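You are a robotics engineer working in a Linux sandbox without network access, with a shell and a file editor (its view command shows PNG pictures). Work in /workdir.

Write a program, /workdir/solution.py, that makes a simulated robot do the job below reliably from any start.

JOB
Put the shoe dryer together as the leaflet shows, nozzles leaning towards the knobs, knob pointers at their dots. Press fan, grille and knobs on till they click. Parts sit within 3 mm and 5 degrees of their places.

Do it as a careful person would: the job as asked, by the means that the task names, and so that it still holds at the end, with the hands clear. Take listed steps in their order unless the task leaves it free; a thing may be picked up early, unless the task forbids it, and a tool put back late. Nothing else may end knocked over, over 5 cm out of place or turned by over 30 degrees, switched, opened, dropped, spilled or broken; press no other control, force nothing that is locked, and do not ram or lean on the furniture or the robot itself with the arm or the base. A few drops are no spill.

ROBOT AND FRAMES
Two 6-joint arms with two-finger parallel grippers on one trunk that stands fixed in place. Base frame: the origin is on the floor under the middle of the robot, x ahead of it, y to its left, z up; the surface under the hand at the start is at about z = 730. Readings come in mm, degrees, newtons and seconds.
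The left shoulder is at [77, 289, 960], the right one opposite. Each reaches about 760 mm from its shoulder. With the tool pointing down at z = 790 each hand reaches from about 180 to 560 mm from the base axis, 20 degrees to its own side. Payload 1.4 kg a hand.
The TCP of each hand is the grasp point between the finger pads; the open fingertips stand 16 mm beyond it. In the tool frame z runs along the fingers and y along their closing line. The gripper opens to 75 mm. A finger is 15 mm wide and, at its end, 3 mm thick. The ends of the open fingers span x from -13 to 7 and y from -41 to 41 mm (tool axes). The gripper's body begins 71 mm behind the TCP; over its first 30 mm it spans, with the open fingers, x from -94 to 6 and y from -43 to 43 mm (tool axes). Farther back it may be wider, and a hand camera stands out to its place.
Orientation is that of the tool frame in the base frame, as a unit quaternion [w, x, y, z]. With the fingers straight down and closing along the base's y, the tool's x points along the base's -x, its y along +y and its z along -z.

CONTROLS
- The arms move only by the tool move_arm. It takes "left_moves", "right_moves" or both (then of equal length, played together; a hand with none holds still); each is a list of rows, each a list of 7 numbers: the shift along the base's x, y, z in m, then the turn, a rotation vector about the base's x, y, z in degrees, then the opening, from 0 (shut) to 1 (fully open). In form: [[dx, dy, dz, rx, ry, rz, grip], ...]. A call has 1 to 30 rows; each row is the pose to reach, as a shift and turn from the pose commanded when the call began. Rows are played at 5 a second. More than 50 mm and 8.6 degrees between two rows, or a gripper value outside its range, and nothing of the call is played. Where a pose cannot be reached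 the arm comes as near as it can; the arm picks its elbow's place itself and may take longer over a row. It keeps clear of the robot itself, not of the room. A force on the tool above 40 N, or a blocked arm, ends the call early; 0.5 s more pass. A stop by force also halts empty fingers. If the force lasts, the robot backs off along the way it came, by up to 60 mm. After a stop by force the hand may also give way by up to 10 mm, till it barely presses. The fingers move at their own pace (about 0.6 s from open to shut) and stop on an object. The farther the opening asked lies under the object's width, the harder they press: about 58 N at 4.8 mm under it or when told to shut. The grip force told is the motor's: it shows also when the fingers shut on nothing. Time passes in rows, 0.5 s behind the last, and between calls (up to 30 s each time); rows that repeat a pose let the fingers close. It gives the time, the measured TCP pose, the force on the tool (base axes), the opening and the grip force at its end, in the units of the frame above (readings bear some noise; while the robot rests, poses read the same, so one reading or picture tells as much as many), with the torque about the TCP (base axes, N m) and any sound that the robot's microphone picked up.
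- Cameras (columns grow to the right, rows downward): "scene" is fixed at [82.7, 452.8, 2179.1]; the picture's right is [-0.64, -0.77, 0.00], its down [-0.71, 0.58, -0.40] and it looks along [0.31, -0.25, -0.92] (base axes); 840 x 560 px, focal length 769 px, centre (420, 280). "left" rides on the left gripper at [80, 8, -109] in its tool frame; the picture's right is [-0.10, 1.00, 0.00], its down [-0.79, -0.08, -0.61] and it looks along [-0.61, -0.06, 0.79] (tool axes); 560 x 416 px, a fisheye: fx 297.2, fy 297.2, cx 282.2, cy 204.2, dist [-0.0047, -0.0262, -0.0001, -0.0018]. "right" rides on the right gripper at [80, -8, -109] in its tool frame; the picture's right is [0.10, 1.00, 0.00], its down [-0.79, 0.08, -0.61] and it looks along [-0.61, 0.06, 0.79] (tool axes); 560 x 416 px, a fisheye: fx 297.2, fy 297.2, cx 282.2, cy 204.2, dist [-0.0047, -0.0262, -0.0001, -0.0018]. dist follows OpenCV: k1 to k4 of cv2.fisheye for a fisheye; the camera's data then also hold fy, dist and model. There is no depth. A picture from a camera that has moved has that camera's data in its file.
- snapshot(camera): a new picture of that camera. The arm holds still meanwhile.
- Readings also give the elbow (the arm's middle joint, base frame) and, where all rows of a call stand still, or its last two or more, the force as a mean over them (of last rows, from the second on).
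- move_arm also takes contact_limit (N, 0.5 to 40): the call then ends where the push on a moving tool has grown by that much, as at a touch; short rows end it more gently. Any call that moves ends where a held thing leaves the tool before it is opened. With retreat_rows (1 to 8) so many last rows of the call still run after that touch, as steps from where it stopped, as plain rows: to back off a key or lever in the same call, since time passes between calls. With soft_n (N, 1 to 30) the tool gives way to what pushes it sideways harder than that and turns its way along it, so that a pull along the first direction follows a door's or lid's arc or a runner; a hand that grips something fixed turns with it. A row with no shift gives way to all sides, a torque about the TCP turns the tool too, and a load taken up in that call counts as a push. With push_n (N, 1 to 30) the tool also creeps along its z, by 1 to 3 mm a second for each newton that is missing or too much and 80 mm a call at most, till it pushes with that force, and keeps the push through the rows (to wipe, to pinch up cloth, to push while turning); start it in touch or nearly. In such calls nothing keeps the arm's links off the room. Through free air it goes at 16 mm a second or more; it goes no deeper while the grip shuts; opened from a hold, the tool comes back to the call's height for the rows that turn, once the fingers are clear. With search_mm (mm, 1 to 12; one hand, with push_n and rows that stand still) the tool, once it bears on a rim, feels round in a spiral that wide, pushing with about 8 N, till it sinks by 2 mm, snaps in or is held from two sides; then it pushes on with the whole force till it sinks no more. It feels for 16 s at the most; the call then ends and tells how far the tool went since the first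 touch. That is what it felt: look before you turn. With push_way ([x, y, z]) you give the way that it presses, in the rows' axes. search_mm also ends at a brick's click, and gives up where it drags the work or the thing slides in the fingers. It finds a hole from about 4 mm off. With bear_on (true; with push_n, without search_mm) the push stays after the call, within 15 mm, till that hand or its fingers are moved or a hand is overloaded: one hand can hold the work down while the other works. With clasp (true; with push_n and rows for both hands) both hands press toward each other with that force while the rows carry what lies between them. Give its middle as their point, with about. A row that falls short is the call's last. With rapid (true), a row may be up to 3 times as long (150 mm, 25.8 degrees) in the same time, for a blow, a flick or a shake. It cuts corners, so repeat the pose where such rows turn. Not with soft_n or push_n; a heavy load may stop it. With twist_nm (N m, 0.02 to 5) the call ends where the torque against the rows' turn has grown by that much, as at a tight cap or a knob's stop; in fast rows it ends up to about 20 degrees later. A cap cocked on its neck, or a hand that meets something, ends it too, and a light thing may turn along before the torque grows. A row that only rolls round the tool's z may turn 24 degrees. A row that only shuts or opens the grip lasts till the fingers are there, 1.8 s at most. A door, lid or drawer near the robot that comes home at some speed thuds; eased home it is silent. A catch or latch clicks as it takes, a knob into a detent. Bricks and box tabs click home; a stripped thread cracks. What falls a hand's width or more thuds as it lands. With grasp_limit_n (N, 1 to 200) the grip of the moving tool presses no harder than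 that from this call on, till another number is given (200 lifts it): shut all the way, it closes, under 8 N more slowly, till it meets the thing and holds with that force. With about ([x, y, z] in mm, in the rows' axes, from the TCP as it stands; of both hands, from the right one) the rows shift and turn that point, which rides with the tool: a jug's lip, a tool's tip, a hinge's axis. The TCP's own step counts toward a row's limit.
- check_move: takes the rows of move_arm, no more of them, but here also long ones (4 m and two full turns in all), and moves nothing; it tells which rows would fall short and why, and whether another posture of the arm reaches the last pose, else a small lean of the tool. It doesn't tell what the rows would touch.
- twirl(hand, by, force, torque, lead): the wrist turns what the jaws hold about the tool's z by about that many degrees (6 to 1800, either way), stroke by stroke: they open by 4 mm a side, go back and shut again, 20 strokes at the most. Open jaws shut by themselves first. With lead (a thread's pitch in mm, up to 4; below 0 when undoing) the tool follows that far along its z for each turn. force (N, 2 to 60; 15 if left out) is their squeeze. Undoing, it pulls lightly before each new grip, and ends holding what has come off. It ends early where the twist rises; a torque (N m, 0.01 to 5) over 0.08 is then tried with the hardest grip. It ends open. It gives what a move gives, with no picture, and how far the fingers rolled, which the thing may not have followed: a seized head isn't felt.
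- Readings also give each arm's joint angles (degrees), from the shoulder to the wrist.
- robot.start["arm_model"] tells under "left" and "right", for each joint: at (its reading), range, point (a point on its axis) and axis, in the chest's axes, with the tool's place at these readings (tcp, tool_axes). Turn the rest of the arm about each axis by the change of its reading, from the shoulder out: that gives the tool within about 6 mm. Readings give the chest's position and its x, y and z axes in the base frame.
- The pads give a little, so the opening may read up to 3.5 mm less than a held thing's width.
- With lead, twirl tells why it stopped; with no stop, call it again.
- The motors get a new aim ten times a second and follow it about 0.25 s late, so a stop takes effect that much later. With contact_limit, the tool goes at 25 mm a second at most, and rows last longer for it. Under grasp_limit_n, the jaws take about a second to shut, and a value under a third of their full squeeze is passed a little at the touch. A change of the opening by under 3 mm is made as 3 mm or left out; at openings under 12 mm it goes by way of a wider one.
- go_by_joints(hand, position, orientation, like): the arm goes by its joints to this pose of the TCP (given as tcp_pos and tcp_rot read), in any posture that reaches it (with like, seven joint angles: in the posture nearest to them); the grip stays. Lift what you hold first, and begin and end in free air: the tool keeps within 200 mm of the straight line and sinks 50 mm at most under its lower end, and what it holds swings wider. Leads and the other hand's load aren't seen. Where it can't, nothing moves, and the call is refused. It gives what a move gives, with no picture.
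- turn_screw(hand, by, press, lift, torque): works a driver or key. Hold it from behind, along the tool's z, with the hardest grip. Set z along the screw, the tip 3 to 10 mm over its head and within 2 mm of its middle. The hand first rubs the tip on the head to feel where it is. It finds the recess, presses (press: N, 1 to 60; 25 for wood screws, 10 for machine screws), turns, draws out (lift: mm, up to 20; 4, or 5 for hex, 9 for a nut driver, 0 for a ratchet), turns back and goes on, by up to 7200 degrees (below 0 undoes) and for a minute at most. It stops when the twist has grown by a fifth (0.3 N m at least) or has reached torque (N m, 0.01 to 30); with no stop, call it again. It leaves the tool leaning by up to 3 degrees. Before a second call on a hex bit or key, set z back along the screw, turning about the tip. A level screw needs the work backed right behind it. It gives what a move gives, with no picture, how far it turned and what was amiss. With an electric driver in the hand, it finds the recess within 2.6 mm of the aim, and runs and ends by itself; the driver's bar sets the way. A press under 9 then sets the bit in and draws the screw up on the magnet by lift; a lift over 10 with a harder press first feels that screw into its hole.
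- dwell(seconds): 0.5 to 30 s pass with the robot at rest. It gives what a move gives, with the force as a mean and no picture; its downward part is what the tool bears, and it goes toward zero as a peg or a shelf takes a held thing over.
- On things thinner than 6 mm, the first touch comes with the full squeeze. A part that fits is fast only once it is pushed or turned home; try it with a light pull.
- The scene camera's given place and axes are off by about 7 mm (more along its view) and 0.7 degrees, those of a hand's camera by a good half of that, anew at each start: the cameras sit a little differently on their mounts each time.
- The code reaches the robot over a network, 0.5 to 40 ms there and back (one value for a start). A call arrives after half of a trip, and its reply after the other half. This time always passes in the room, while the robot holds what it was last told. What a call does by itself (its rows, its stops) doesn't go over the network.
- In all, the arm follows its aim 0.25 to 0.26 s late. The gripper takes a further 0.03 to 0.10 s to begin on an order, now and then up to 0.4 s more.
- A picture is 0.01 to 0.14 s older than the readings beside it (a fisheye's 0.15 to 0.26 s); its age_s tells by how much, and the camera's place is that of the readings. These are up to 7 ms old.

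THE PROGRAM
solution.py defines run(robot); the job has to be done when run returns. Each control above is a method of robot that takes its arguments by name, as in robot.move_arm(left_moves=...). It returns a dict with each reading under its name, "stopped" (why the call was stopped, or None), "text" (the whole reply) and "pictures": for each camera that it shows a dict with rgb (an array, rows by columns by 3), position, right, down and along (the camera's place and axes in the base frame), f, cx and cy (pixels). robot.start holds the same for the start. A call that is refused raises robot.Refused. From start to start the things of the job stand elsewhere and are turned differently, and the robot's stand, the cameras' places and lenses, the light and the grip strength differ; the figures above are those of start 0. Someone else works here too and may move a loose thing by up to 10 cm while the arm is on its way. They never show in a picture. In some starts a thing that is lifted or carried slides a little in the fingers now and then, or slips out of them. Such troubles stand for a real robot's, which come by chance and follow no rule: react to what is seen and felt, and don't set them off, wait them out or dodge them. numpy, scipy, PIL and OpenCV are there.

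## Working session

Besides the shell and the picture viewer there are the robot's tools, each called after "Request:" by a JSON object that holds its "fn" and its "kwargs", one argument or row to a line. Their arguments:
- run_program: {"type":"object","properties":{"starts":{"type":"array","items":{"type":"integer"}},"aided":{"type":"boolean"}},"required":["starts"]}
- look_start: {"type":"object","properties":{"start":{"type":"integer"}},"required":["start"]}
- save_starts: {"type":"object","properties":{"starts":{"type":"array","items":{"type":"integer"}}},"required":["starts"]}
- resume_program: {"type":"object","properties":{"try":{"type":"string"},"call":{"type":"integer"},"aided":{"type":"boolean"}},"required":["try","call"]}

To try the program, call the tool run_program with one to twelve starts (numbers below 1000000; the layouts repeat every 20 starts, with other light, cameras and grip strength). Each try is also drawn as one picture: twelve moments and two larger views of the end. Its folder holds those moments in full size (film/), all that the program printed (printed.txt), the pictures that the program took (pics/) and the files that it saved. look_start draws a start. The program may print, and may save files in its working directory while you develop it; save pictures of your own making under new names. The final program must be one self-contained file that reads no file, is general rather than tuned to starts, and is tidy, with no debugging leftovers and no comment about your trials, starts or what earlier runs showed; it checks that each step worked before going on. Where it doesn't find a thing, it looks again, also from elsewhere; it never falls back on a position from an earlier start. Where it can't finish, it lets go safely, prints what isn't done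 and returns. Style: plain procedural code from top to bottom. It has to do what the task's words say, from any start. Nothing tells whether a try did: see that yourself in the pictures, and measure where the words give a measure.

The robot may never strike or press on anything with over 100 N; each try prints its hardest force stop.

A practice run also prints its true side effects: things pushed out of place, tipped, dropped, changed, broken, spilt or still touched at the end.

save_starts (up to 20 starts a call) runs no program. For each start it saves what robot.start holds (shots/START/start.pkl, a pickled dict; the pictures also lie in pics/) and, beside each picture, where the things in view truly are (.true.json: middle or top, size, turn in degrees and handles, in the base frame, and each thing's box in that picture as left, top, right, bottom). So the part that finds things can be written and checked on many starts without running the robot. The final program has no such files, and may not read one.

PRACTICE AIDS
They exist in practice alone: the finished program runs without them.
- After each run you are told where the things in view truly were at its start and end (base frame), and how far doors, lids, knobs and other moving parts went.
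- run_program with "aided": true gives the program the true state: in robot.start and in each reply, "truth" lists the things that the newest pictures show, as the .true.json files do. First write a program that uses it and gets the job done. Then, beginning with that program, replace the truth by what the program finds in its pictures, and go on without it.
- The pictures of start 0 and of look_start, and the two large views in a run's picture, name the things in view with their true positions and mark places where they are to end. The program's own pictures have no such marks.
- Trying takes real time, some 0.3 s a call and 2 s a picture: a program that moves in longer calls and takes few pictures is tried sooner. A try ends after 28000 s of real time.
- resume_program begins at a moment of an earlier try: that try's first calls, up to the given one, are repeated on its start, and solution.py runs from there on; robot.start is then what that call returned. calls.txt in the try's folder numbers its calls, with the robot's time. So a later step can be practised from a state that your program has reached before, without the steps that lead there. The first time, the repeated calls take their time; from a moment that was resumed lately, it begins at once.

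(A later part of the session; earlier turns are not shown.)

```bash
cd /workdir; cat src/m01*.py src/m02*.py src/m03*.py
```

```text
"""Put the shoe dryer together with two arms and their hand cameras.

Lengths are in mm, angles in degrees, poses are 4 x 4 matrices. All work is done in the kit frame:
its origin is the middle of the top of the dryer's base, x points away from the knobs, z up.
"""
import re

import cv2
import numpy as np
from scipy.ndimage import gaussian_filter, uniform_filter1d
from scipy.optimize import least_squares, linear_sum_assignment
from scipy.spatial.transform import Rotation

inv = np.linalg.inv
norm = np.linalg.norm
X, Y, Z = 0, 1, 2
UP = np.array([0, 0, 1.0])


# ---------------------------------------------------------------- geometry

def rot(axis, degrees):
    angle = np.radians(degrees)
    i, j = (axis + 1) % 3, (axis + 2) % 3
    pose = np.zeros(np.shape(angle) + (4, 4)) + np.eye(4)
    pose[..., i, i] = pose[..., j, j] = np.cos(angle)
    pose[..., j, i], pose[..., i, j] = np.sin(angle), -np.sin(angle)
    return pose


def shift(x=0.0, y=0.0, z=0.0):
    pose = np.zeros(np.broadcast(x, y, z).shape + (4, 4)) + np.eye(4)
    pose[..., X, 3], pose[..., Y, 3], pose[..., Z, 3] = x, y, z
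    return pose


def frame(axes, origin):
    pose = np.eye(4)
    pose[:3, :3], pose[:3, 3] = axes, origin
    return pose


def unit(vectors):
    return vectors / (norm(vectors, axis=-1, keepdims=True) + 1e-12)


def carry(pose, points):
    """Points given in a frame, expressed in the frame's parent."""
    return np.asarray(points) @ np.swapaxes(pose[..., :3, :3], -1, -2) + (
        pose[:3, 3] if pose.ndim == 2 else pose[..., None, :3, 3])


def nudge(pose, step):
    """The pose shifted by step[:3] and turned about its own origin by step[3:], in the parent's axes."""
    turn = cv2.Rodrigues(np.radians(np.asarray(step[3:], float)))[0]
    return frame(turn @ pose[:3, :3], pose[:3, 3] + step[:3])


def gap(start, end):
    """The step that nudges start into end; either may be a stack of poses."""
    turn = Rotation.from_matrix(end[..., :3, :3] @ np.swapaxes(start[..., :3, :3], -1, -2))
    return np.concatenate([end[..., :3, 3] - start[..., :3, 3], np.degrees(turn.as_rotvec())], -1)


def angle_between(a, b):
    return np.degrees(np.arccos(np.clip(np.sum(unit(a) * unit(b), -1), -1, 1)))


def solid(x, y, half_x, half_y, bottom, top, corner=0.0):
    """An upright prism with rounded corners: (pose of its middle, half sizes, corner radius)."""
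    return shift(x, y, (bottom + top) / 2), np.array([half_x, half_y, (top - bottom) / 2]), corner


def moved(pose, solids):
    return [(pose @ middle, half, corner) for middle, half, corner in solids]


def distance_to(body, points):
    """Signed distance of points from one solid."""
    middle, half, corner = body
    beyond = np.abs((points - middle[:3, 3]) @ middle[:3, :3]) - half + [corner, corner, 0]
    x, y, z = beyond[..., X], beyond[..., Y], beyond[..., Z]
    flat = np.hypot(np.maximum(x, 0), np.maximum(y, 0)) + np.minimum(np.maximum(x, y), 0) - corner
    return np.hypot(np.maximum(flat, 0), np.maximum(z, 0)) + np.minimum(np.maximum(flat, z), 0)


def hidden(eye, points, solids, grow=0.0):
    """Which points lie behind one of the solids, seen from the eye."""
    if not solids or not len(points):
        return np.zeros(len(points), bool)
    into = inv(np.array([body[0] for body in solids]))
    half = np.array([body[1] - [0.2 * body[2], 0.2 * body[2], 0] for body in solids])[:, None] + grow
    start = carry(into, [eye])
    way = carry(into, points) - start + 1e-9
    low, high = (-half - start) / way, (half - start) / way
    enter, leave = np.minimum(low, high).max(-1), np.maximum(low, high).min(-1)
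    return ((enter < leave) & (enter < 1) & (leave > 0)).any(0)


# ---------------------------------------------------------------- cameras

FINGER_Z = np.array([16, 0, -20, -40, -53.5, -68])
FINGER_FRONT = np.array([5.9, 6.3, 7.2, 7.4, 8.2, 5.0])
FINGER_BACK = np.array([-5.7, -19.6, -37.3, -56.4, -93, -88])
FINGER_INNER = np.array([0.1, 0.1, 1.3, 2.6, 2.0, 2.0])
FINGER_OUTER = np.array([3, 4.9, 9.6, 18.5, 23.8, 24])


def project(view, points):
    """Pixels of kit-frame points in a fisheye picture."""
    local = (points - view['pose'][:3, 3]) @ view['pose'][:3, :3]
    off_axis = np.hypot(local[..., X], local[..., Y]) + 1e-9
    angle = np.arctan2(off_axis, local[..., Z])
    k, square = view['dist'], np.minimum(angle, 1.3) ** 2
    scale = angle * (1 + square * (k[0] + square * (k[1] + square * (k[2] + square * k[3])))) / off_axis
    return view['centre'] + view['focal'] * local[..., :2] * scale[..., None]


def sample(image, pixels):
    """Interpolated values of an image at pixels of any shape."""
    flat = pixels.reshape(-1, 2).astype(np.float32)
    width = min(max(len(flat), 1), 4096)
    grid = np.resize(flat, (-(-max(len(flat), 1) // width), width, 2))
    values = cv2.remap(image, grid, None, cv2.INTER_LINEAR)
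    return values.reshape((-1,) + image.shape[2:])[:len(flat)].reshape(pixels.shape[:-1] + image.shape[2:])


def fill_hull(image, pixels, value=1):
    hull = cv2.convexHull(np.round(np.clip(pixels, -2000, 2000) * 8).astype(np.int32))
    cv2.fillConvexPoly(image, hull, value, shift=3)


def open_area(view, tool, width):
    """An image that is 1 where the picture shows the room, and 0 on the gripper and at the lens's rim."""
    height, columns = view['rgb'].shape[:2]
    covered = np.zeros((height, columns), np.uint8)
    for side in (1, -1):
        corners = np.array([[[x[k], side * (width / 2 + y[k]), FINGER_Z[k]] for x in (FINGER_FRONT, FINGER_BACK)
                             for y in (FINGER_INNER, FINGER_OUTER)] for k in range(len(FINGER_Z))])
        for k in range(len(corners) - 1):
            fill_hull(covered, project(view, carry(tool, corners[k:k + 2].reshape(-1, 3))))
    plate = [[x, y, z] for x in (-94, -40, 8) for y in (-50, -25, 0, 25, 50) for z in (-53, -84)]
    fill_hull(covered, project(view, carry(tool, plate)))
    covered[int(0.84 * height):] = 1
    covered = cv2.dilate(covered, np.ones((9, 9), np.uint8))
    rows, cols = np.indices(covered.shape)
    covered[np.hypot(cols - view['centre'][0], rows - view['centre'][1]) > 0.98 * view['focal'][0]] = 1
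    covered[:3], covered[:, :3], covered[:, -3:] = 1, 1, 1
    return (1 - covered).astype(np.float32)


def finger_edges(width):
    """Rows of (point, tangent) on the open fingers' outline; the picture gets darker to the tangent's right."""
    z, rows = np.arange(14, -31, -2.0), []
    for side in (1, -1):
        for x, y, sense in ((FINGER_FRONT, FINGER_OUTER - 0.45, 1), (FINGER_BACK, FINGER_INNER + 0.45, -1)):
            points = np.column_stack([np.interp(-z, -FINGER_Z, x), side * (width / 2 + np.interp(-z, -FINGER_Z, y)), z])
            rows += list(np.hstack([(points[1:] + points[:-1]) / 2, np.diff(points, axis=0) * sense * side]))
    return np.array(rows)


def edge_geometry(view, points, tangents):
    """Pixels of edge points, the edge's normals in the picture, and the pixel shift along them per mm."""
    pixels = project(view, points)
    slopes = (project(view, points[:, None] + 0.1 * np.eye(3)) - pixels[:, None]) / 0.1
    along = unit(np.einsum('ni,nij->nj', tangents, slopes))
    normals = np.stack([-along[:, 1], along[:, 0]], 1)
    return pixels, normals, np.einsum('nij,nj->ni', slopes, normals)


def best_peak(strength, offsets, preference):
    """Sub-pixel place and height of the preferred local maximum in each row of strength."""
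    before, middle, after = strength[:, :-2], strength[:, 1:-1], strength[:, 2:]
    merit = middle * preference[..., 1:-1] * ((middle >= before) & (middle > after))
    pick = np.arange(len(merit)), merit.argmax(1)
    bend = np.minimum(before[pick] - 2 * middle[pick] + after[pick], -1e-6)
    fine = np.clip((before[pick] - after[pick]) / (2 * bend), -1, 1) * (offsets[1] - offsets[0])
    return offsets[1:-1][pick[1]] + fine, merit[pick]


def motion_rows(points, slopes, pivot):
    """How each edge point's pixel offset changes with a nudge about the pivot."""
    return np.hstack([slopes, np.radians(np.cross(points - pivot, slopes))])


def robust_step(rows, offsets, scale, prior, prior_step):
    """The nudge that best explains the offsets, pulled towards prior_step; also its information matrix."""
    step = np.zeros(6)
    for _ in range(4):
        weights = 1 / (1 + ((offsets - rows @ step) / scale) ** 2) / scale ** 2
        information = (rows.T * weights) @ rows / 6
        step = np.linalg.solve(information + prior, (rows.T * weights) @ offsets / 6 + prior @ prior_step)
    return step, information


def spread(mm, degrees):
    """Information matrix of a pose known to so many mm and degrees."""
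    return np.diag(1 / np.concatenate([np.broadcast_to(mm, 3), np.broadcast_to(degrees, 3)]) ** 2)


# ---------------------------------------------------------------- the base and its board

TABLE, BOARD = -69.0, -58.0
BASE_HALF = (85, 140)
WELL_X, WELL_RADIUS = 21, 38.7
SOCKETS = [(x, y) for x in (49, -49) for y in (98, -98)]
SLOTS = [(17, 58), (17, -58)]
SHAFTS = {'heat knob': (-57, 32), 'timer knob': (-57, -32)}
HOLDERS = [(x, y) for x in (-6, 79) for y in (195, 270, 345)] + [(x, y) for x in (-6, 89) for y in (-215, -340)]
HOLDER_TOP, HOLDER_OUTER, HOLDER_INNER = -38, (21.3, 25.3), (11.65, 15.66)
CRADLES = [(-106, 280.5), (-106, 345.7)]
CRADLE_TOP, CRADLE_OUTER, CRADLE_INNER = -46, (26.2, 14.5), (18.8, 6.6)
BOARD_MIDDLE, BOARD_HALF = (-35, 0), (160, 390)


def rectangle_edge(middle, half, z, count, brighter_outside):
    """Rows of (point, tangent) along a rectangle; the picture gets brighter to the tangent's right."""
    rows = []
    for way in np.array([[1, 0], [0, 1], [-1, 0], [0, -1]]):
        along = np.array([-way[1], way[0]])
        for t in (np.arange(count) + 0.5) / count * 2 - 1:
            x, y = middle + way * half + along * t * (np.array(half) - 3.5)
            rows.append([x, y, z, *(along if brighter_outside else -along), 0])
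    return rows


def circle_edge(middle, radius, count, brighter_outside):
    sense = 1 if brighter_outside else -1
    return [[middle[0] + radius * np.cos(t), middle[1] + radius * np.sin(t), 0, -sense * np.sin(t), sense * np.cos(t), 0]
            for t in np.arange(count) * 2 * np.pi / count]


def kit_edges():
    rows = circle_edge((WELL_X, 0), WELL_RADIUS, 32, True) + rectangle_edge(BOARD_MIDDLE, BOARD_HALF, BOARD - 1, 24, False)
    for socket in SOCKETS:
        rows += rectangle_edge(socket, (11.15, 15.15), 0, 4, True)
    for slot in SLOTS:
        rows += rectangle_edge(slot, (18.2, 6.2), 0, 4, True)
    for x, y in SHAFTS.values():
        rows += circle_edge((x, y), 14.35, 16, False) + circle_edge((x, y), 16.5, 16, True)
        rows += circle_edge((x + 21, y), 2.3, 4, True)
    for places, top, outer, inner in ((HOLDERS, HOLDER_TOP, HOLDER_OUTER, HOLDER_INNER),
                                      (CRADLES, CRADLE_TOP, CRADLE_OUTER, CRADLE_INNER)):
        for place in places:
            rows += rectangle_edge(place, outer, top, 3, False) + rectangle_edge(place, inner, top, 3, True)
    return np.array(rows)


KIT_EDGES = kit_edges()
BASE = solid(0, 0, *BASE_HALF, BOARD, 0, 20)
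GROUND = [solid(0, 0, 2000, 2000, TABLE - 300, TABLE), solid(*BOARD_MIDDLE, *BOARD_HALF, TABLE, BOARD)]
WALLS = [solid(0, 951, 2000, 300, TABLE, 1500), solid(900, 0, 300, 2000, TABLE, 1500)]
CLOTH = moved(shift(135, -535) @ rot(Z, -58), [solid(0, 0, 120, 55, TABLE, TABLE + 35, 45)])
FIXTURES = ([BASE] + [solid(*at, *HOLDER_OUTER, BOARD, HOLDER_TOP) for at in HOLDERS]
            + [solid(*at, *CRADLE_OUTER, BOARD, CRADLE_TOP) for at in CRADLES])
HOLES = ([solid(*at, 11, 15, -30, 9) for at in SOCKETS] + [solid(*at, 18, 6, -30, 9) for at in SLOTS]
         + [solid(WELL_X, 0, WELL_RADIUS, WELL_RADIUS, -45, 9, WELL_RADIUS)])
WELL_WALLS = [body for turn in range(0, 360, 45)
              for body in moved(shift(WELL_X) @ rot(Z, turn), [solid(WELL_RADIUS + 20, 0, 20, 30, BOARD, 0)])]


def around(solids, point):
    """The solids as they matter for a part at this point: in the well, its walls stand for the base."""
    if np.hypot(point[X] - WELL_X, point[Y]) > 20:
        return solids
    return [body for body in solids if body is not BASE] + WELL_WALLS


def find_base(view):
    """Camera pose from matching the pattern of the base's top in the picture, and the match's quality."""
    cell, size = 2.0, 170
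    x, y = (np.indices((2 * size + 1, 2 * size + 1)) - size) * cell
    pixels = project(view, np.stack([x, y, 0 * x], -1))
    seen = sample(view['open'], pixels) > 0.99
    top = sample(view['rgb'].min(2), pixels)
    top = np.where(seen, top, np.percentile(top[seen], 75)).astype(np.float32)
    x, y = (np.indices((105, 161)) - np.array([52, 80])[:, None, None]) * cell
    best = -1, view['pose']
    for yaw in range(-12, 13, 3):
        for scale in (0.88, 0.94, 1, 1.06, 1.12):
            points = carry(rot(Z, -yaw), np.stack([x, y, 0 * x - 1], -1)) / scale
            pattern = (distance_to(BASE, points) < 0) & np.all([distance_to(hole, points) > 0 for hole in HOLES], 0)
            _, score, _, (column, row) = cv2.minMaxLoc(
                cv2.matchTemplate(top, pattern.astype(np.float32), cv2.TM_CCOEFF_NORMED))
            if score > best[0]:
                pose = rot(Z, -yaw) @ shift(-(row + 52 - size) * cell, -(column + 80 - size) * cell) @ view['pose']
                pose[:3, 3] /= scale
                best = score, pose
    return best[1], best[0]


def fit_camera(view, reaches, screens):
    """Move the view's pose until the kit's edges fall on the picture's; gives information and edges matched."""
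    start, prior = view['pose'], spread(15, 4)
    edges = KIT_EDGES[~hidden(start[:3, 3], KIT_EDGES[:, :3], screens, 2)]
    edges = edges[(edges[:, Z] == 0) | ~hidden(start[:3, 3], edges[:, :3], [BASE], 2)]
    for reach in reaches:
        pixels, normals, slopes = edge_geometry(view, edges[:, :3], edges[:, 3:])
        offsets = np.arange(-reach - 1.25, reach + 1.3, 0.5)
        colours = sample(view['rgb'], pixels[:, None] + offsets[:, None] * normals[:, None])
        profile = np.where(edges[:, Z, None] == 0, colours.min(2), colours[..., 0])
        offsets = (offsets[3:] + offsets[:-3]) / 2
        found, strength = best_peak(profile[:, 3:] - profile[:, :-3], offsets, np.exp(-0.5 * (offsets / reach) ** 2))
        in_view = sample(view['open'], pixels) > 0.99
        use = in_view & (strength > 7)
        rows = -motion_rows(edges[use, :3], slopes[use], view['pose'][:3, 3])
        step, information = robust_step(rows, found[use], reach / 4, prior, gap(view['pose'], start))
        view['pose'] = nudge(view['pose'], step)
    matched = int(np.sum(np.abs(found[use] - rows @ step) < 0.5))
    return information, matched, matched / max(in_view.sum(), 1)
```

```bash
cd /workdir; cat src/m04*.py src/m05*.py
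```

```text
# ---------------------------------------------------------------- the arms

SIDES = {'left': 1, 'right': -1}
JOINT_LOW = np.array([-148, -88, 34, -88, -88, -118.0])
JOINT_HIGH = np.array([148, 118, 175, 88, 88, 118.0])
COLUMN = (60, 300, 960)
SHOULDER, UPPER_ARM, FOREARM, ELBOW_BEND, WRIST = 20, 264, 252.24, 13.76, 74
TCP = np.array([44, 0, 166.3])
FULL_OPENING = 75
DOWN = rot(Y, 180)
CALIBRATION_SPREAD = np.array([200, 200, 10, 0.5, 0.5, 3] + [3.0] * 6 + [4.0] * 3 + [0.35] * 3)
FINGER_ERROR = np.array([0.45, 0.25, 1.0])
MODEL_ERROR = inv(spread(0.6, 0.13))
STIFFNESS = np.radians([80, 80, 80, 10, 10, 10])
SLACK = np.array([0.2, 0.45, 0.5, 0.4, 0.2, 0.3])


def links(side, joints):
    """Poses of the elbow, the wrist's two joints and the TCP in the robot's frame."""
    a = np.moveaxis(np.asarray(joints, float), -1, 0)
    elbow = (shift(COLUMN[X], side * COLUMN[Y], COLUMN[Z]) @ rot(Z, a[0]) @ shift(x=SHOULDER)
             @ rot(Y, a[1]) @ shift(z=UPPER_ARM))
    wrist = elbow @ rot(Y, a[2] - ELBOW_BEND) @ shift(z=FOREARM)
    hand = wrist @ rot(Y, a[3] + ELBOW_BEND) @ shift(z=WRIST)
    return elbow, wrist, hand, hand @ rot(X, a[4]) @ rot(Z, a[5]) @ shift(*TCP)


def tool_pose(arm, joints):
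    """Where the tool truly is in the kit frame when the joints read so."""
    return arm['root'] @ links(arm['side'], joints + arm['offsets'])[-1]


def solve_joints(side, poses):
    """Joint angles for tool poses in the robot's frame; NaN where the arm is too short."""
    hand = poses[..., :3, 3] - poses[..., :3, :3] @ TCP - np.multiply(COLUMN, [1, side, 1])
    yaw = np.degrees(np.arctan2(hand[..., Y], hand[..., X]))
    local = rot(Z, -yaw) @ poses
    pitch = np.arctan2(local[..., X, Z], local[..., Z, Z]) % (2 * np.pi)
    swing = -np.degrees(np.arcsin(np.clip(local[..., Y, Z], -1, 1)))
    roll = np.degrees(np.arctan2(local[..., Y, X], local[..., Y, Y]))
    out = np.hypot(hand[..., X], hand[..., Y]) - SHOULDER - WRIST * np.sin(pitch)
    up = hand[..., Z] - WRIST * np.cos(pitch)
    cosine = (out ** 2 + up ** 2 - UPPER_ARM ** 2 - FOREARM ** 2) / (2 * UPPER_ARM * FOREARM)
    bend = np.arccos(np.where(np.abs(cosine) < 1, cosine, np.nan))
    lift = np.degrees(np.arctan2(out, up) - np.arctan2(FOREARM * np.sin(bend), UPPER_ARM + FOREARM * np.cos(bend)))
    elbow = np.degrees(bend) + ELBOW_BEND
    return np.stack([yaw, lift, elbow, np.degrees(pitch) - lift - elbow, swing, roll], -1)


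def joints_for(arm, poses):
    """The joint readings that put the tool at these kit-frame poses."""
    return solve_joints(arm['side'], inv(arm['root']) @ poses) - arm['offsets']


def joint_room(arm, poses):
    """Degrees left to the nearest limit, for the joints as read and as they truly stand; -99 out of reach."""
    both = np.stack([joints_for(arm, poses), solve_joints(arm['side'], inv(arm['stand']) @ poses)])
    return np.nan_to_num(np.minimum(both - JOINT_LOW, JOINT_HIGH - both).min((0, -1)), nan=-99)


def note_readings(world, reply):
    """Keep the readings; the joint angles are worked out from the tool's pose, which is read more finely."""
    for arm in world['arms']:
        hand, side = arm['name'], arm['side']
        q = reply[hand + '_joint angles']
        w, x, y, z = reply[hand + '_tcp_rot']
        coarse = np.array([-side * q[0], q[1], q[3], q[4], -side * (q[5] - 90), -side * q[6]])
        fine = solve_joints(side, frame(Rotation.from_quat([x, y, z, w]).as_matrix(), reply[hand + '_tcp_pos']))
        arm['joints'] = fine if np.abs(fine - coarse).max() < 2 else coarse
        arm['width'] = reply[hand + '_gripper_width']
        arm['force'] = np.array(reply.get(hand + '_mean force', reply[hand + '_ft_force']))
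    return reply


def tool_now(arm):
    """The tool's pose, put right by what the arm's last picture showed."""
    return arm['drift'] @ tool_pose(arm, arm['joints'])


def joints_near(arm, poses):
    """As joints_for, for poses close to where the arm's last picture was taken."""
    return joints_for(arm, inv(arm['drift']) @ poses)


def camera_pose(picture):
    axes = np.transpose([picture['right'], picture['down'], picture['along']])
    return frame(Rotation.from_matrix(axes).as_matrix(), picture['position'])


def set_calibration(arm, values):
    arm['calibration'] = values
    arm['root'] = inv(nudge(arm['kit guess'], values[:6]))
    arm['offsets'] = values[6:12]
    arm['mount'] = nudge(arm['given mount'], values[12:])
    usual = np.array([-15 * arm['side'], 40, 80, 55, 0, 0])
    read = arm['root'] @ links(arm['side'], usual)[-1]
    arm['stand'] = shift(*gap(read, tool_pose(arm, usual))[:3]) @ arm['root']


def new_world(robot):
    world = {'robot': robot, 'arms': [{'name': hand, 'side': side} for hand, side in SIDES.items()], 'parts': [],
             'unseen': [], 'leaflet': [], 'heard': [], 'random': np.random.default_rng(0)}
    note_readings(world, robot.start)
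    for arm in world['arms']:
        arm['given mount'] = inv(links(arm['side'], arm['joints'])[-1]) @ camera_pose(robot.start['pictures'][arm['name']])
        arm['aim'] = arm['joints']
        arm['kit guess'] = shift(470, 0, 730 - TABLE)
        arm['opening'], arm['sightings'], arm['held'], arm['drift'] = FULL_OPENING, [], None, np.eye(4)
        arm['tcp seen'] = []
        set_calibration(arm, np.zeros(18))
    return world


def calibrate(arm):
    """Fit the arm's place, joint offsets and camera mount to the camera poses found from the kit's edges."""
    joints, seen, weights = (np.array(column) for column in zip(*arm['sightings'][-60:]))

    def misfit(values):
        set_calibration(arm, values)
        errors = np.einsum('nij,nj->ni', weights, gap(tool_pose(arm, joints) @ arm['mount'], seen))
        errors /= (1 + np.sum(errors ** 2, 1, keepdims=True) / 25) ** 0.25
        fingers = [carry(arm['mount'], point) / FINGER_ERROR for point in arm['tcp seen']]
        return np.concatenate([errors.ravel(), *fingers, values / CALIBRATION_SPREAD])

    set_calibration(arm, least_squares(misfit, arm['calibration'], x_scale=CALIBRATION_SPREAD, max_nfev=20).x)


def find_fingers(arm, views):
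    """Learn where the camera sees the TCP, from the mean of pictures taken with the gripper open."""
    view, edges = dict(views[0], pose=arm['mount']), finger_edges(arm['width'])
    image = np.log(np.mean([view['rgb'] for view in views], (0, 3)) + 10).astype(np.float32)
    for reach in (8, 5, 3, 2):
        pixels, normals, slopes = edge_geometry(view, edges[:, :3], edges[:, 3:])
        offsets = np.arange(-reach - 1.25, reach + 1.3, 0.5)
        profile = sample(image, pixels[:, None] + offsets[:, None] * normals[:, None])
        offsets = (offsets[3:] + offsets[:-3]) / 2
        found, strength = best_peak(profile[:, :-3] - profile[:, 3:], offsets, np.exp(-0.5 * (offsets / reach) ** 2))
        rows, found = np.hstack([-slopes, 0 * slopes])[strength > 0.12], found[strength > 0.12]
        step, _ = robust_step(rows, found, reach / 4, spread(3, 1), gap(view['pose'], arm['mount']))
        view['pose'] = nudge(view['pose'], step)
    note('fingers', None, arm['name'], None, gap(arm['mount'], view['pose'])[:3], int(np.sum(np.abs(found - rows @ step) < 1)))  # DBG
    if np.sum(np.abs(found - rows @ step) < 1) > len(edges) / 2:
        arm['tcp seen'] = [inv(view['pose'])[:3, 3]]
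        calibrate(arm)


def play(world, arm, joint_path, go_on=False):
    """Send the arm through these joint readings, one row each. True if nothing stopped it.

    The rows count from where the arm stands, which cancels its sag; with go_on, from where it was last sent.
    """
    if not np.isfinite(joint_path).all():
        return False
    poses = links(arm['side'], np.vstack([arm['aim'] if go_on else arm['joints'], joint_path]))[-1]
    rows = [[*(step[:3] / 1000), *step[3:], arm['opening'] / FULL_OPENING] for step in gap(poses[0], poses[1:])]
    try:
        reply = note_readings(world, world['robot'].move_arm(**{arm['name'] + '_moves': np.round(rows, 6).tolist()}))
    except world['robot'].Refused as refusal:
        print('A move was refused:', refusal)
        return False
    note('STOP', None, arm['name'], None, reply['stopped'], tool_now(arm)[:3, 3], arm['force'], [l for l in reply['text'].split('\n') if 'reach' in l][:1]) if reply['stopped'] or 'out of reach' in reply['text'] else 0  # DBG
    arm['aim'] = arm['joints'] if reply['stopped'] else joint_path[-1]
    world['heard'] += re.findall('heard: (.*)', reply['text'])
    return not reply['stopped'] and 'out of reach' not in reply['text']


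def follow(world, arm, waypoints, pace=1.0):
    """Go through joint waypoints, easing in and out. True if nothing stopped the arm."""
    corners = np.vstack([arm['joints'], waypoints])
    fine = np.vstack([corners[:1]] + [np.linspace(a, b, 41)[1:] for a, b in zip(corners, corners[1:])])
    poses = links(arm['side'], fine)[-1]
    steps = gap(poses[:-1], poses[1:])
    effort = np.max([norm(steps[:, :3], axis=1) / 42, norm(steps[:, 3:], axis=1) / 7.5,
                     np.abs(np.diff(fine, axis=0)).max(1) / 9], 0)
    covered = np.concatenate([[0], np.cumsum(effort + 1e-9)]) / pace
    count = int(covered[-1] + 2)
    speeds = np.minimum(np.minimum(np.arange(count) + 1.0, np.arange(count, 0, -1.0) - 0.3), 2)
    marks = np.cumsum(speeds) / speeds.sum() * covered[-1]
    path = np.transpose([np.interp(marks, covered, fine[:, k]) for k in range(6)])
    path = np.vstack([path, path[-1], path[-1]])
    return all(play(world, arm, path[first:first + 30], first > 0) for first in range(0, len(path), 30))


def settle(world, arm, pose, way=UP, within=0.5):
    """Bring the tool to rest at the pose from the side of way, so that each joint's friction acts alike each time."""
    goal = joints_near(arm, pose)
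    back = joints_near(arm, shift(*(6 * way)) @ pose) - goal
    back = np.copysign(np.maximum(np.abs(back), 2.5 * SLACK), back)
    for _ in range(4):
        if not play(world, arm, goal + np.outer([1, 1, 0.5, 0.15, 0], back)):
            return False
        error = gap(tool_now(arm), pose)
        if norm(np.cross(error[:3], way)) < within and abs(error[:3] @ way) < 2 * within and norm(error[3:]) < within:
            break
    arm['aim'] = arm['joints'] - SLACK * np.sign(back)
    return True


def straight(world, arm, pose, step=10.0):
    """Move the tool along a straight line, so many mm a row. True if nothing stopped it."""
    start = tool_now(arm)
    way = gap(start, pose)
    count = min(int(max(norm(way[:3]) / step, norm(way[3:]) / 3)) + 1, 29)
    shares = np.append(np.arange(1, count + 1) / count, 1)
    return play(world, arm, joints_near(arm, np.array([nudge(start, way * share) for share in shares])))


def leaning(arm, joints, force, point):
    """How far past these joint readings the arm is to be sent to put a force (N) on a kit-frame point."""
    tool = tool_pose(arm, joints)
    speeds = carry(tool_pose(arm, joints + 0.01 * np.eye(6)) @ inv(tool), [point])[:, 0] - point
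    return speeds @ force / 1000 / np.radians(0.01) / STIFFNESS


def set_opening(world, arm, opening):
    arm['opening'] = float(np.clip(opening, 0, FULL_OPENING))
    return play(world, arm, [arm['aim']] * 2, True)


def take_view(world, arm):
    """A picture from the arm's camera, posed by the arm's calibration."""
    picture = world['robot'].snapshot(camera=arm['name'])['pictures'][arm['name']]
    joints = solve_joints(arm['side'], camera_pose(picture) @ inv(arm['given mount']))
    joints = joints if np.abs(joints - arm['joints']).max() < 2 else arm['joints']
    tool = tool_pose(arm, joints)
    view = {'rgb': cv2.GaussianBlur(picture['rgb'].astype(np.float32), (0, 0), 0.6), 'pose': tool @ arm['mount'],
            'focal': np.array([picture['f'], picture['fy']]), 'centre': np.array([picture['cx'], picture['cy']]),
            'dist': picture['dist'], 'joints': joints}
    view['open'] = open_area(view, tool, arm['width'])
    return view


def anchor(arm, view, reaches, screens):
    """Fit the view to the kit's edges and, if they match, learn from it. True if they did."""
    expected = view['pose']
    information, matched, share = fit_camera(view, reaches, screens)
    if matched < 40 or share < 0.4:
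        view['pose'] = expected
        return False
    weights = np.linalg.cholesky(inv(inv(information + spread(15, 4)) + MODEL_ERROR)).T
    arm['sightings'].append((view['joints'], view['pose'], weights))
    calibrate(arm)
    expected = tool_pose(arm, view['joints']) @ arm['mount']
    step = np.linalg.solve(information + inv(MODEL_ERROR), information @ gap(expected, view['pose']))
    view['pose'] = nudge(expected, step)
    return True


# ---------------------------------------------------------------- the parts' shapes

GROUND_HUE, WHITE, UNSURE, GREY, TEAL, GREEN, YELLOW, ORANGE, RED, BLUE = range(10)
SPIGOT = 18
SPIGOT_SECTIONS = [(9.3, 13.2, 2, 0), (10.8, 14.7, 3, 3.2), (10.8, 14.7, 3, SPIGOT)]
# Sections of the nozzle: x and z of the middle, lean, half sizes, corner radius.
NOZZLE_SECTIONS = [(0, 18, 0, 13.7, 17.5, 4.4), (0, 32, 8, 13.7, 17.5, 5.5), (-1.9, 45.4, 19, 13, 18.1, 6),
                   (-8.3, 58.3, 31, 10.3, 20.1, 6.5), (-19.8, 70.3, 42, 7.5, 20.9, 6),
                   (-33, 79.7, 49, 4.6, 18, 4), (-42, 84.3, 55, 1.2, 9, 1)]


def ring(half_x, half_y, corner, z, count=16):
    angles = (np.arange(count) + 0.5) * 2 * np.pi / count
    out = np.stack([np.cos(angles), np.sin(angles)], 1)
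    flat = np.sign(out) * [half_x - corner, half_y - corner] + out * corner / np.cos(np.pi / count)
    return np.column_stack([flat, np.full(count, z)])


def along_edges(starts, ends, *normals):
    """Rows of (point, tangent, normals...) every few mm along the edges."""
    rows = []
    for start, end, *sides in zip(starts, ends, *normals):
        count = int(norm(end - start) / 3.5) + 1
        rows += [np.concatenate([start + (end - start) * (k + 0.5) / count, unit(end - start), *sides])
                 for k in range(count)]
    return np.array(rows)


def convex_edges(rings):
    """Rows of (point, tangent, the two faces' normals) on the outward edges of a skin over the rings."""
    rings = np.array(rings)
    rings = np.concatenate([0 * rings[:1] + rings[0].mean(0), rings, 0 * rings[:1] + rings[-1].mean(0)])
    ahead = np.roll(rings, -1, 1)
    faces = unit(np.cross(ahead[1:] - rings[:-1], rings[1:] - ahead[:-1]))
    edges = [(rings[1:-2], rings[2:-1], np.roll(faces, 1, 1)[1:-1], faces[1:-1]),
             (ahead[1:-1], rings[1:-1], faces[:-1], faces[1:])]
    rows = np.vstack([along_edges(*(column.reshape(-1, 3) for column in edge)) for edge in edges])
    return rows[np.sum(np.cross(rows[:, 6:9], rows[:, 9:]) * rows[:, 3:6], 1) > 0.01]


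def box_creases(half_x, half_y, corner, bottom, top):
    """Rows of (point, tangent, lighter face's normal, darker face's normal) on a prism's edges, both ways."""
    middle, half = np.array([0, 0, (bottom + top) / 2]), np.array([half_x, half_y, (top - bottom) / 2])
    normals = np.vstack([np.eye(3), -np.eye(3)])
    light, dark = np.transpose([(a, b) for a in normals for b in normals if a @ b == 0], (1, 0, 2))
    way = np.cross(dark, light)
    centres = middle + (light + dark) * (half - 0.3 * corner * np.abs(way[:, Z:]))
    return along_edges(centres - way * (half - corner), centres + way * (half - corner), light, dark)


def skin(rings):
    """Points about 2 mm apart on the faces between the rings."""
    points = []
    for low, high in zip(rings, rings[1:]):
        for line in np.linspace(low, high, int(norm(high - low, axis=1).max() / 2) + 2):
            loop = np.vstack([line, line[:1]])
            run = np.concatenate([[0], np.cumsum(norm(np.diff(loop, axis=0), axis=1))])
            points += zip(*(np.interp(np.arange(0, run[-1], 2), run, column) for column in loop.T))
    return np.array(points)


def new_shape(hue, rings, solids, marks=np.zeros((0, 12))):
    """Edges, solids and sample points of a part. marks: edges within the outline, as from box_creases."""
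    edges = convex_edges(rings)
    outward = unit(edges[:, 6:9] + edges[:, 9:])
    picks = [0]
    while len(picks) < 56:
        picks.append(int(norm(edges[:, None, :3] - edges[picks, :3], axis=2).min(1).argmax()))
    points = edges[picks, :3]
    return {'hue': hue, 'edges': edges, 'solids': solids, 'middle': points.mean(0), 'marks': marks, 'skin': skin(rings),
            'inside': points - 2.5 * outward[picks], 'outside': points + 9 * outward[picks],
            'spheres': np.column_stack([points - 2 * outward[picks], np.full(len(picks), 2.0)])}


def duct_shape(length):
    sections = SPIGOT_SECTIONS + [(13.9, 17.9, 4.4, SPIGOT), (13.9, 17.9, 4.4, length)]
    solids = [solid(0, 0, 10.8, 14.7, 0, SPIGOT, 3), solid(0, 0, 13.9, 17.9, SPIGOT, length, 4.4)]
    mouth, up = ring(11.15, 15.15, 3, length), np.tile([0, 0, 1], (16, 1))
    body, spigot = box_creases(13.9, 17.9, 4.4, SPIGOT, length), box_creases(10.3, 14.2, 3, 0, SPIGOT)
    creases = np.vstack([body, spigot[spigot[:, Z] == 0]])
    marks = np.vstack([along_edges(mouth, np.roll(mouth, -1, 0), up, up), creases[creases[:, 8] == 0]])
    return new_shape(GREY, [ring(*section) for section in sections], solids, marks)


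def nozzle_shape():
    rings = [ring(*section) for section in SPIGOT_SECTIONS]
    rings += [carry(shift(x, 0, z) @ rot(Y, -lean), ring(*size, 0)) for x, z, lean, *size in NOZZLE_SECTIONS]
    solids = [solid(0, 0, 10.8, 14.7, 0, SPIGOT, 3)]
    for low, high in zip(np.array(NOZZLE_SECTIONS), np.array(NOZZLE_SECTIONS)[1:]):
        (dx, dz), (x, z, _, half_x, half_y, corner) = (high - low)[:2], (low + high) / 2
        piece = solid(0, 0, half_x, half_y, -np.hypot(dx, dz) / 2, np.hypot(dx, dz) / 2, corner)
        solids += moved(shift(x, 0, z) @ rot(Y, np.degrees(np.arctan2(dx, dz))), [piece])
    return new_shape(TEAL, rings, solids)


def round_shape(hue, outline):
    """A turned part from its outline of (radius, z), two entries for each step."""
    steps = zip(outline[::2], outline[1::2])
    solids = [solid(0, 0, (r0 + r1) / 2, (r0 + r1) / 2, z0, z1, (r0 + r1) / 2) for (r0, z0), (r1, z1) in steps]
    return new_shape(hue, [ring(r, r, r, z, 32) for r, z in outline], solids)


KNOB_OUTLINE = [(13.3, 0), (11.15, 17.6)]
SHAPES = {
    'fan wheel': round_shape(ORANGE, [(30.3, 0), (30.3, 14), (7.75, 14), (7.75, 25)]),
    'dust filter': round_shape(YELLOW, [(38.1, 0), (38.1, 3.2), (7.6, 3.2), (7.6, 13.7)]),
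    'grille': round_shape(GREY, [(38.2, 0), (38.2, 5.8), (42.9, 5.8), (42.9, 12.5), (10, 12.5), (10, 27)]),
    'cartridge': new_shape(GREEN, [ring(18, 6, 2.4, z) for z in (0, 44)], [solid(0, 0, 18, 6, 0, 44, 2.4)]),
    'heat knob': round_shape(RED, KNOB_OUTLINE),
    'timer knob': round_shape(BLUE, KNOB_OUTLINE),
    'long duct': duct_shape(103),
    'short duct': duct_shape(78),
    'nozzle': nozzle_shape(),
}
for name, shape in SHAPES.items():
    shape['shades'] = {'long duct': (0.42, 9), 'short duct': (0, 0.42), 'grille': (0, 0.5)}.get(name, (0, 9))
    shape['period'] = 360 if name.endswith(('knob', 'nozzle')) else 180 if name.endswith(('duct', 'cartridge')) else 1
COUNTS = {'cartridge': 2, 'long duct': 4, 'short duct': 2, 'nozzle': 4}
```

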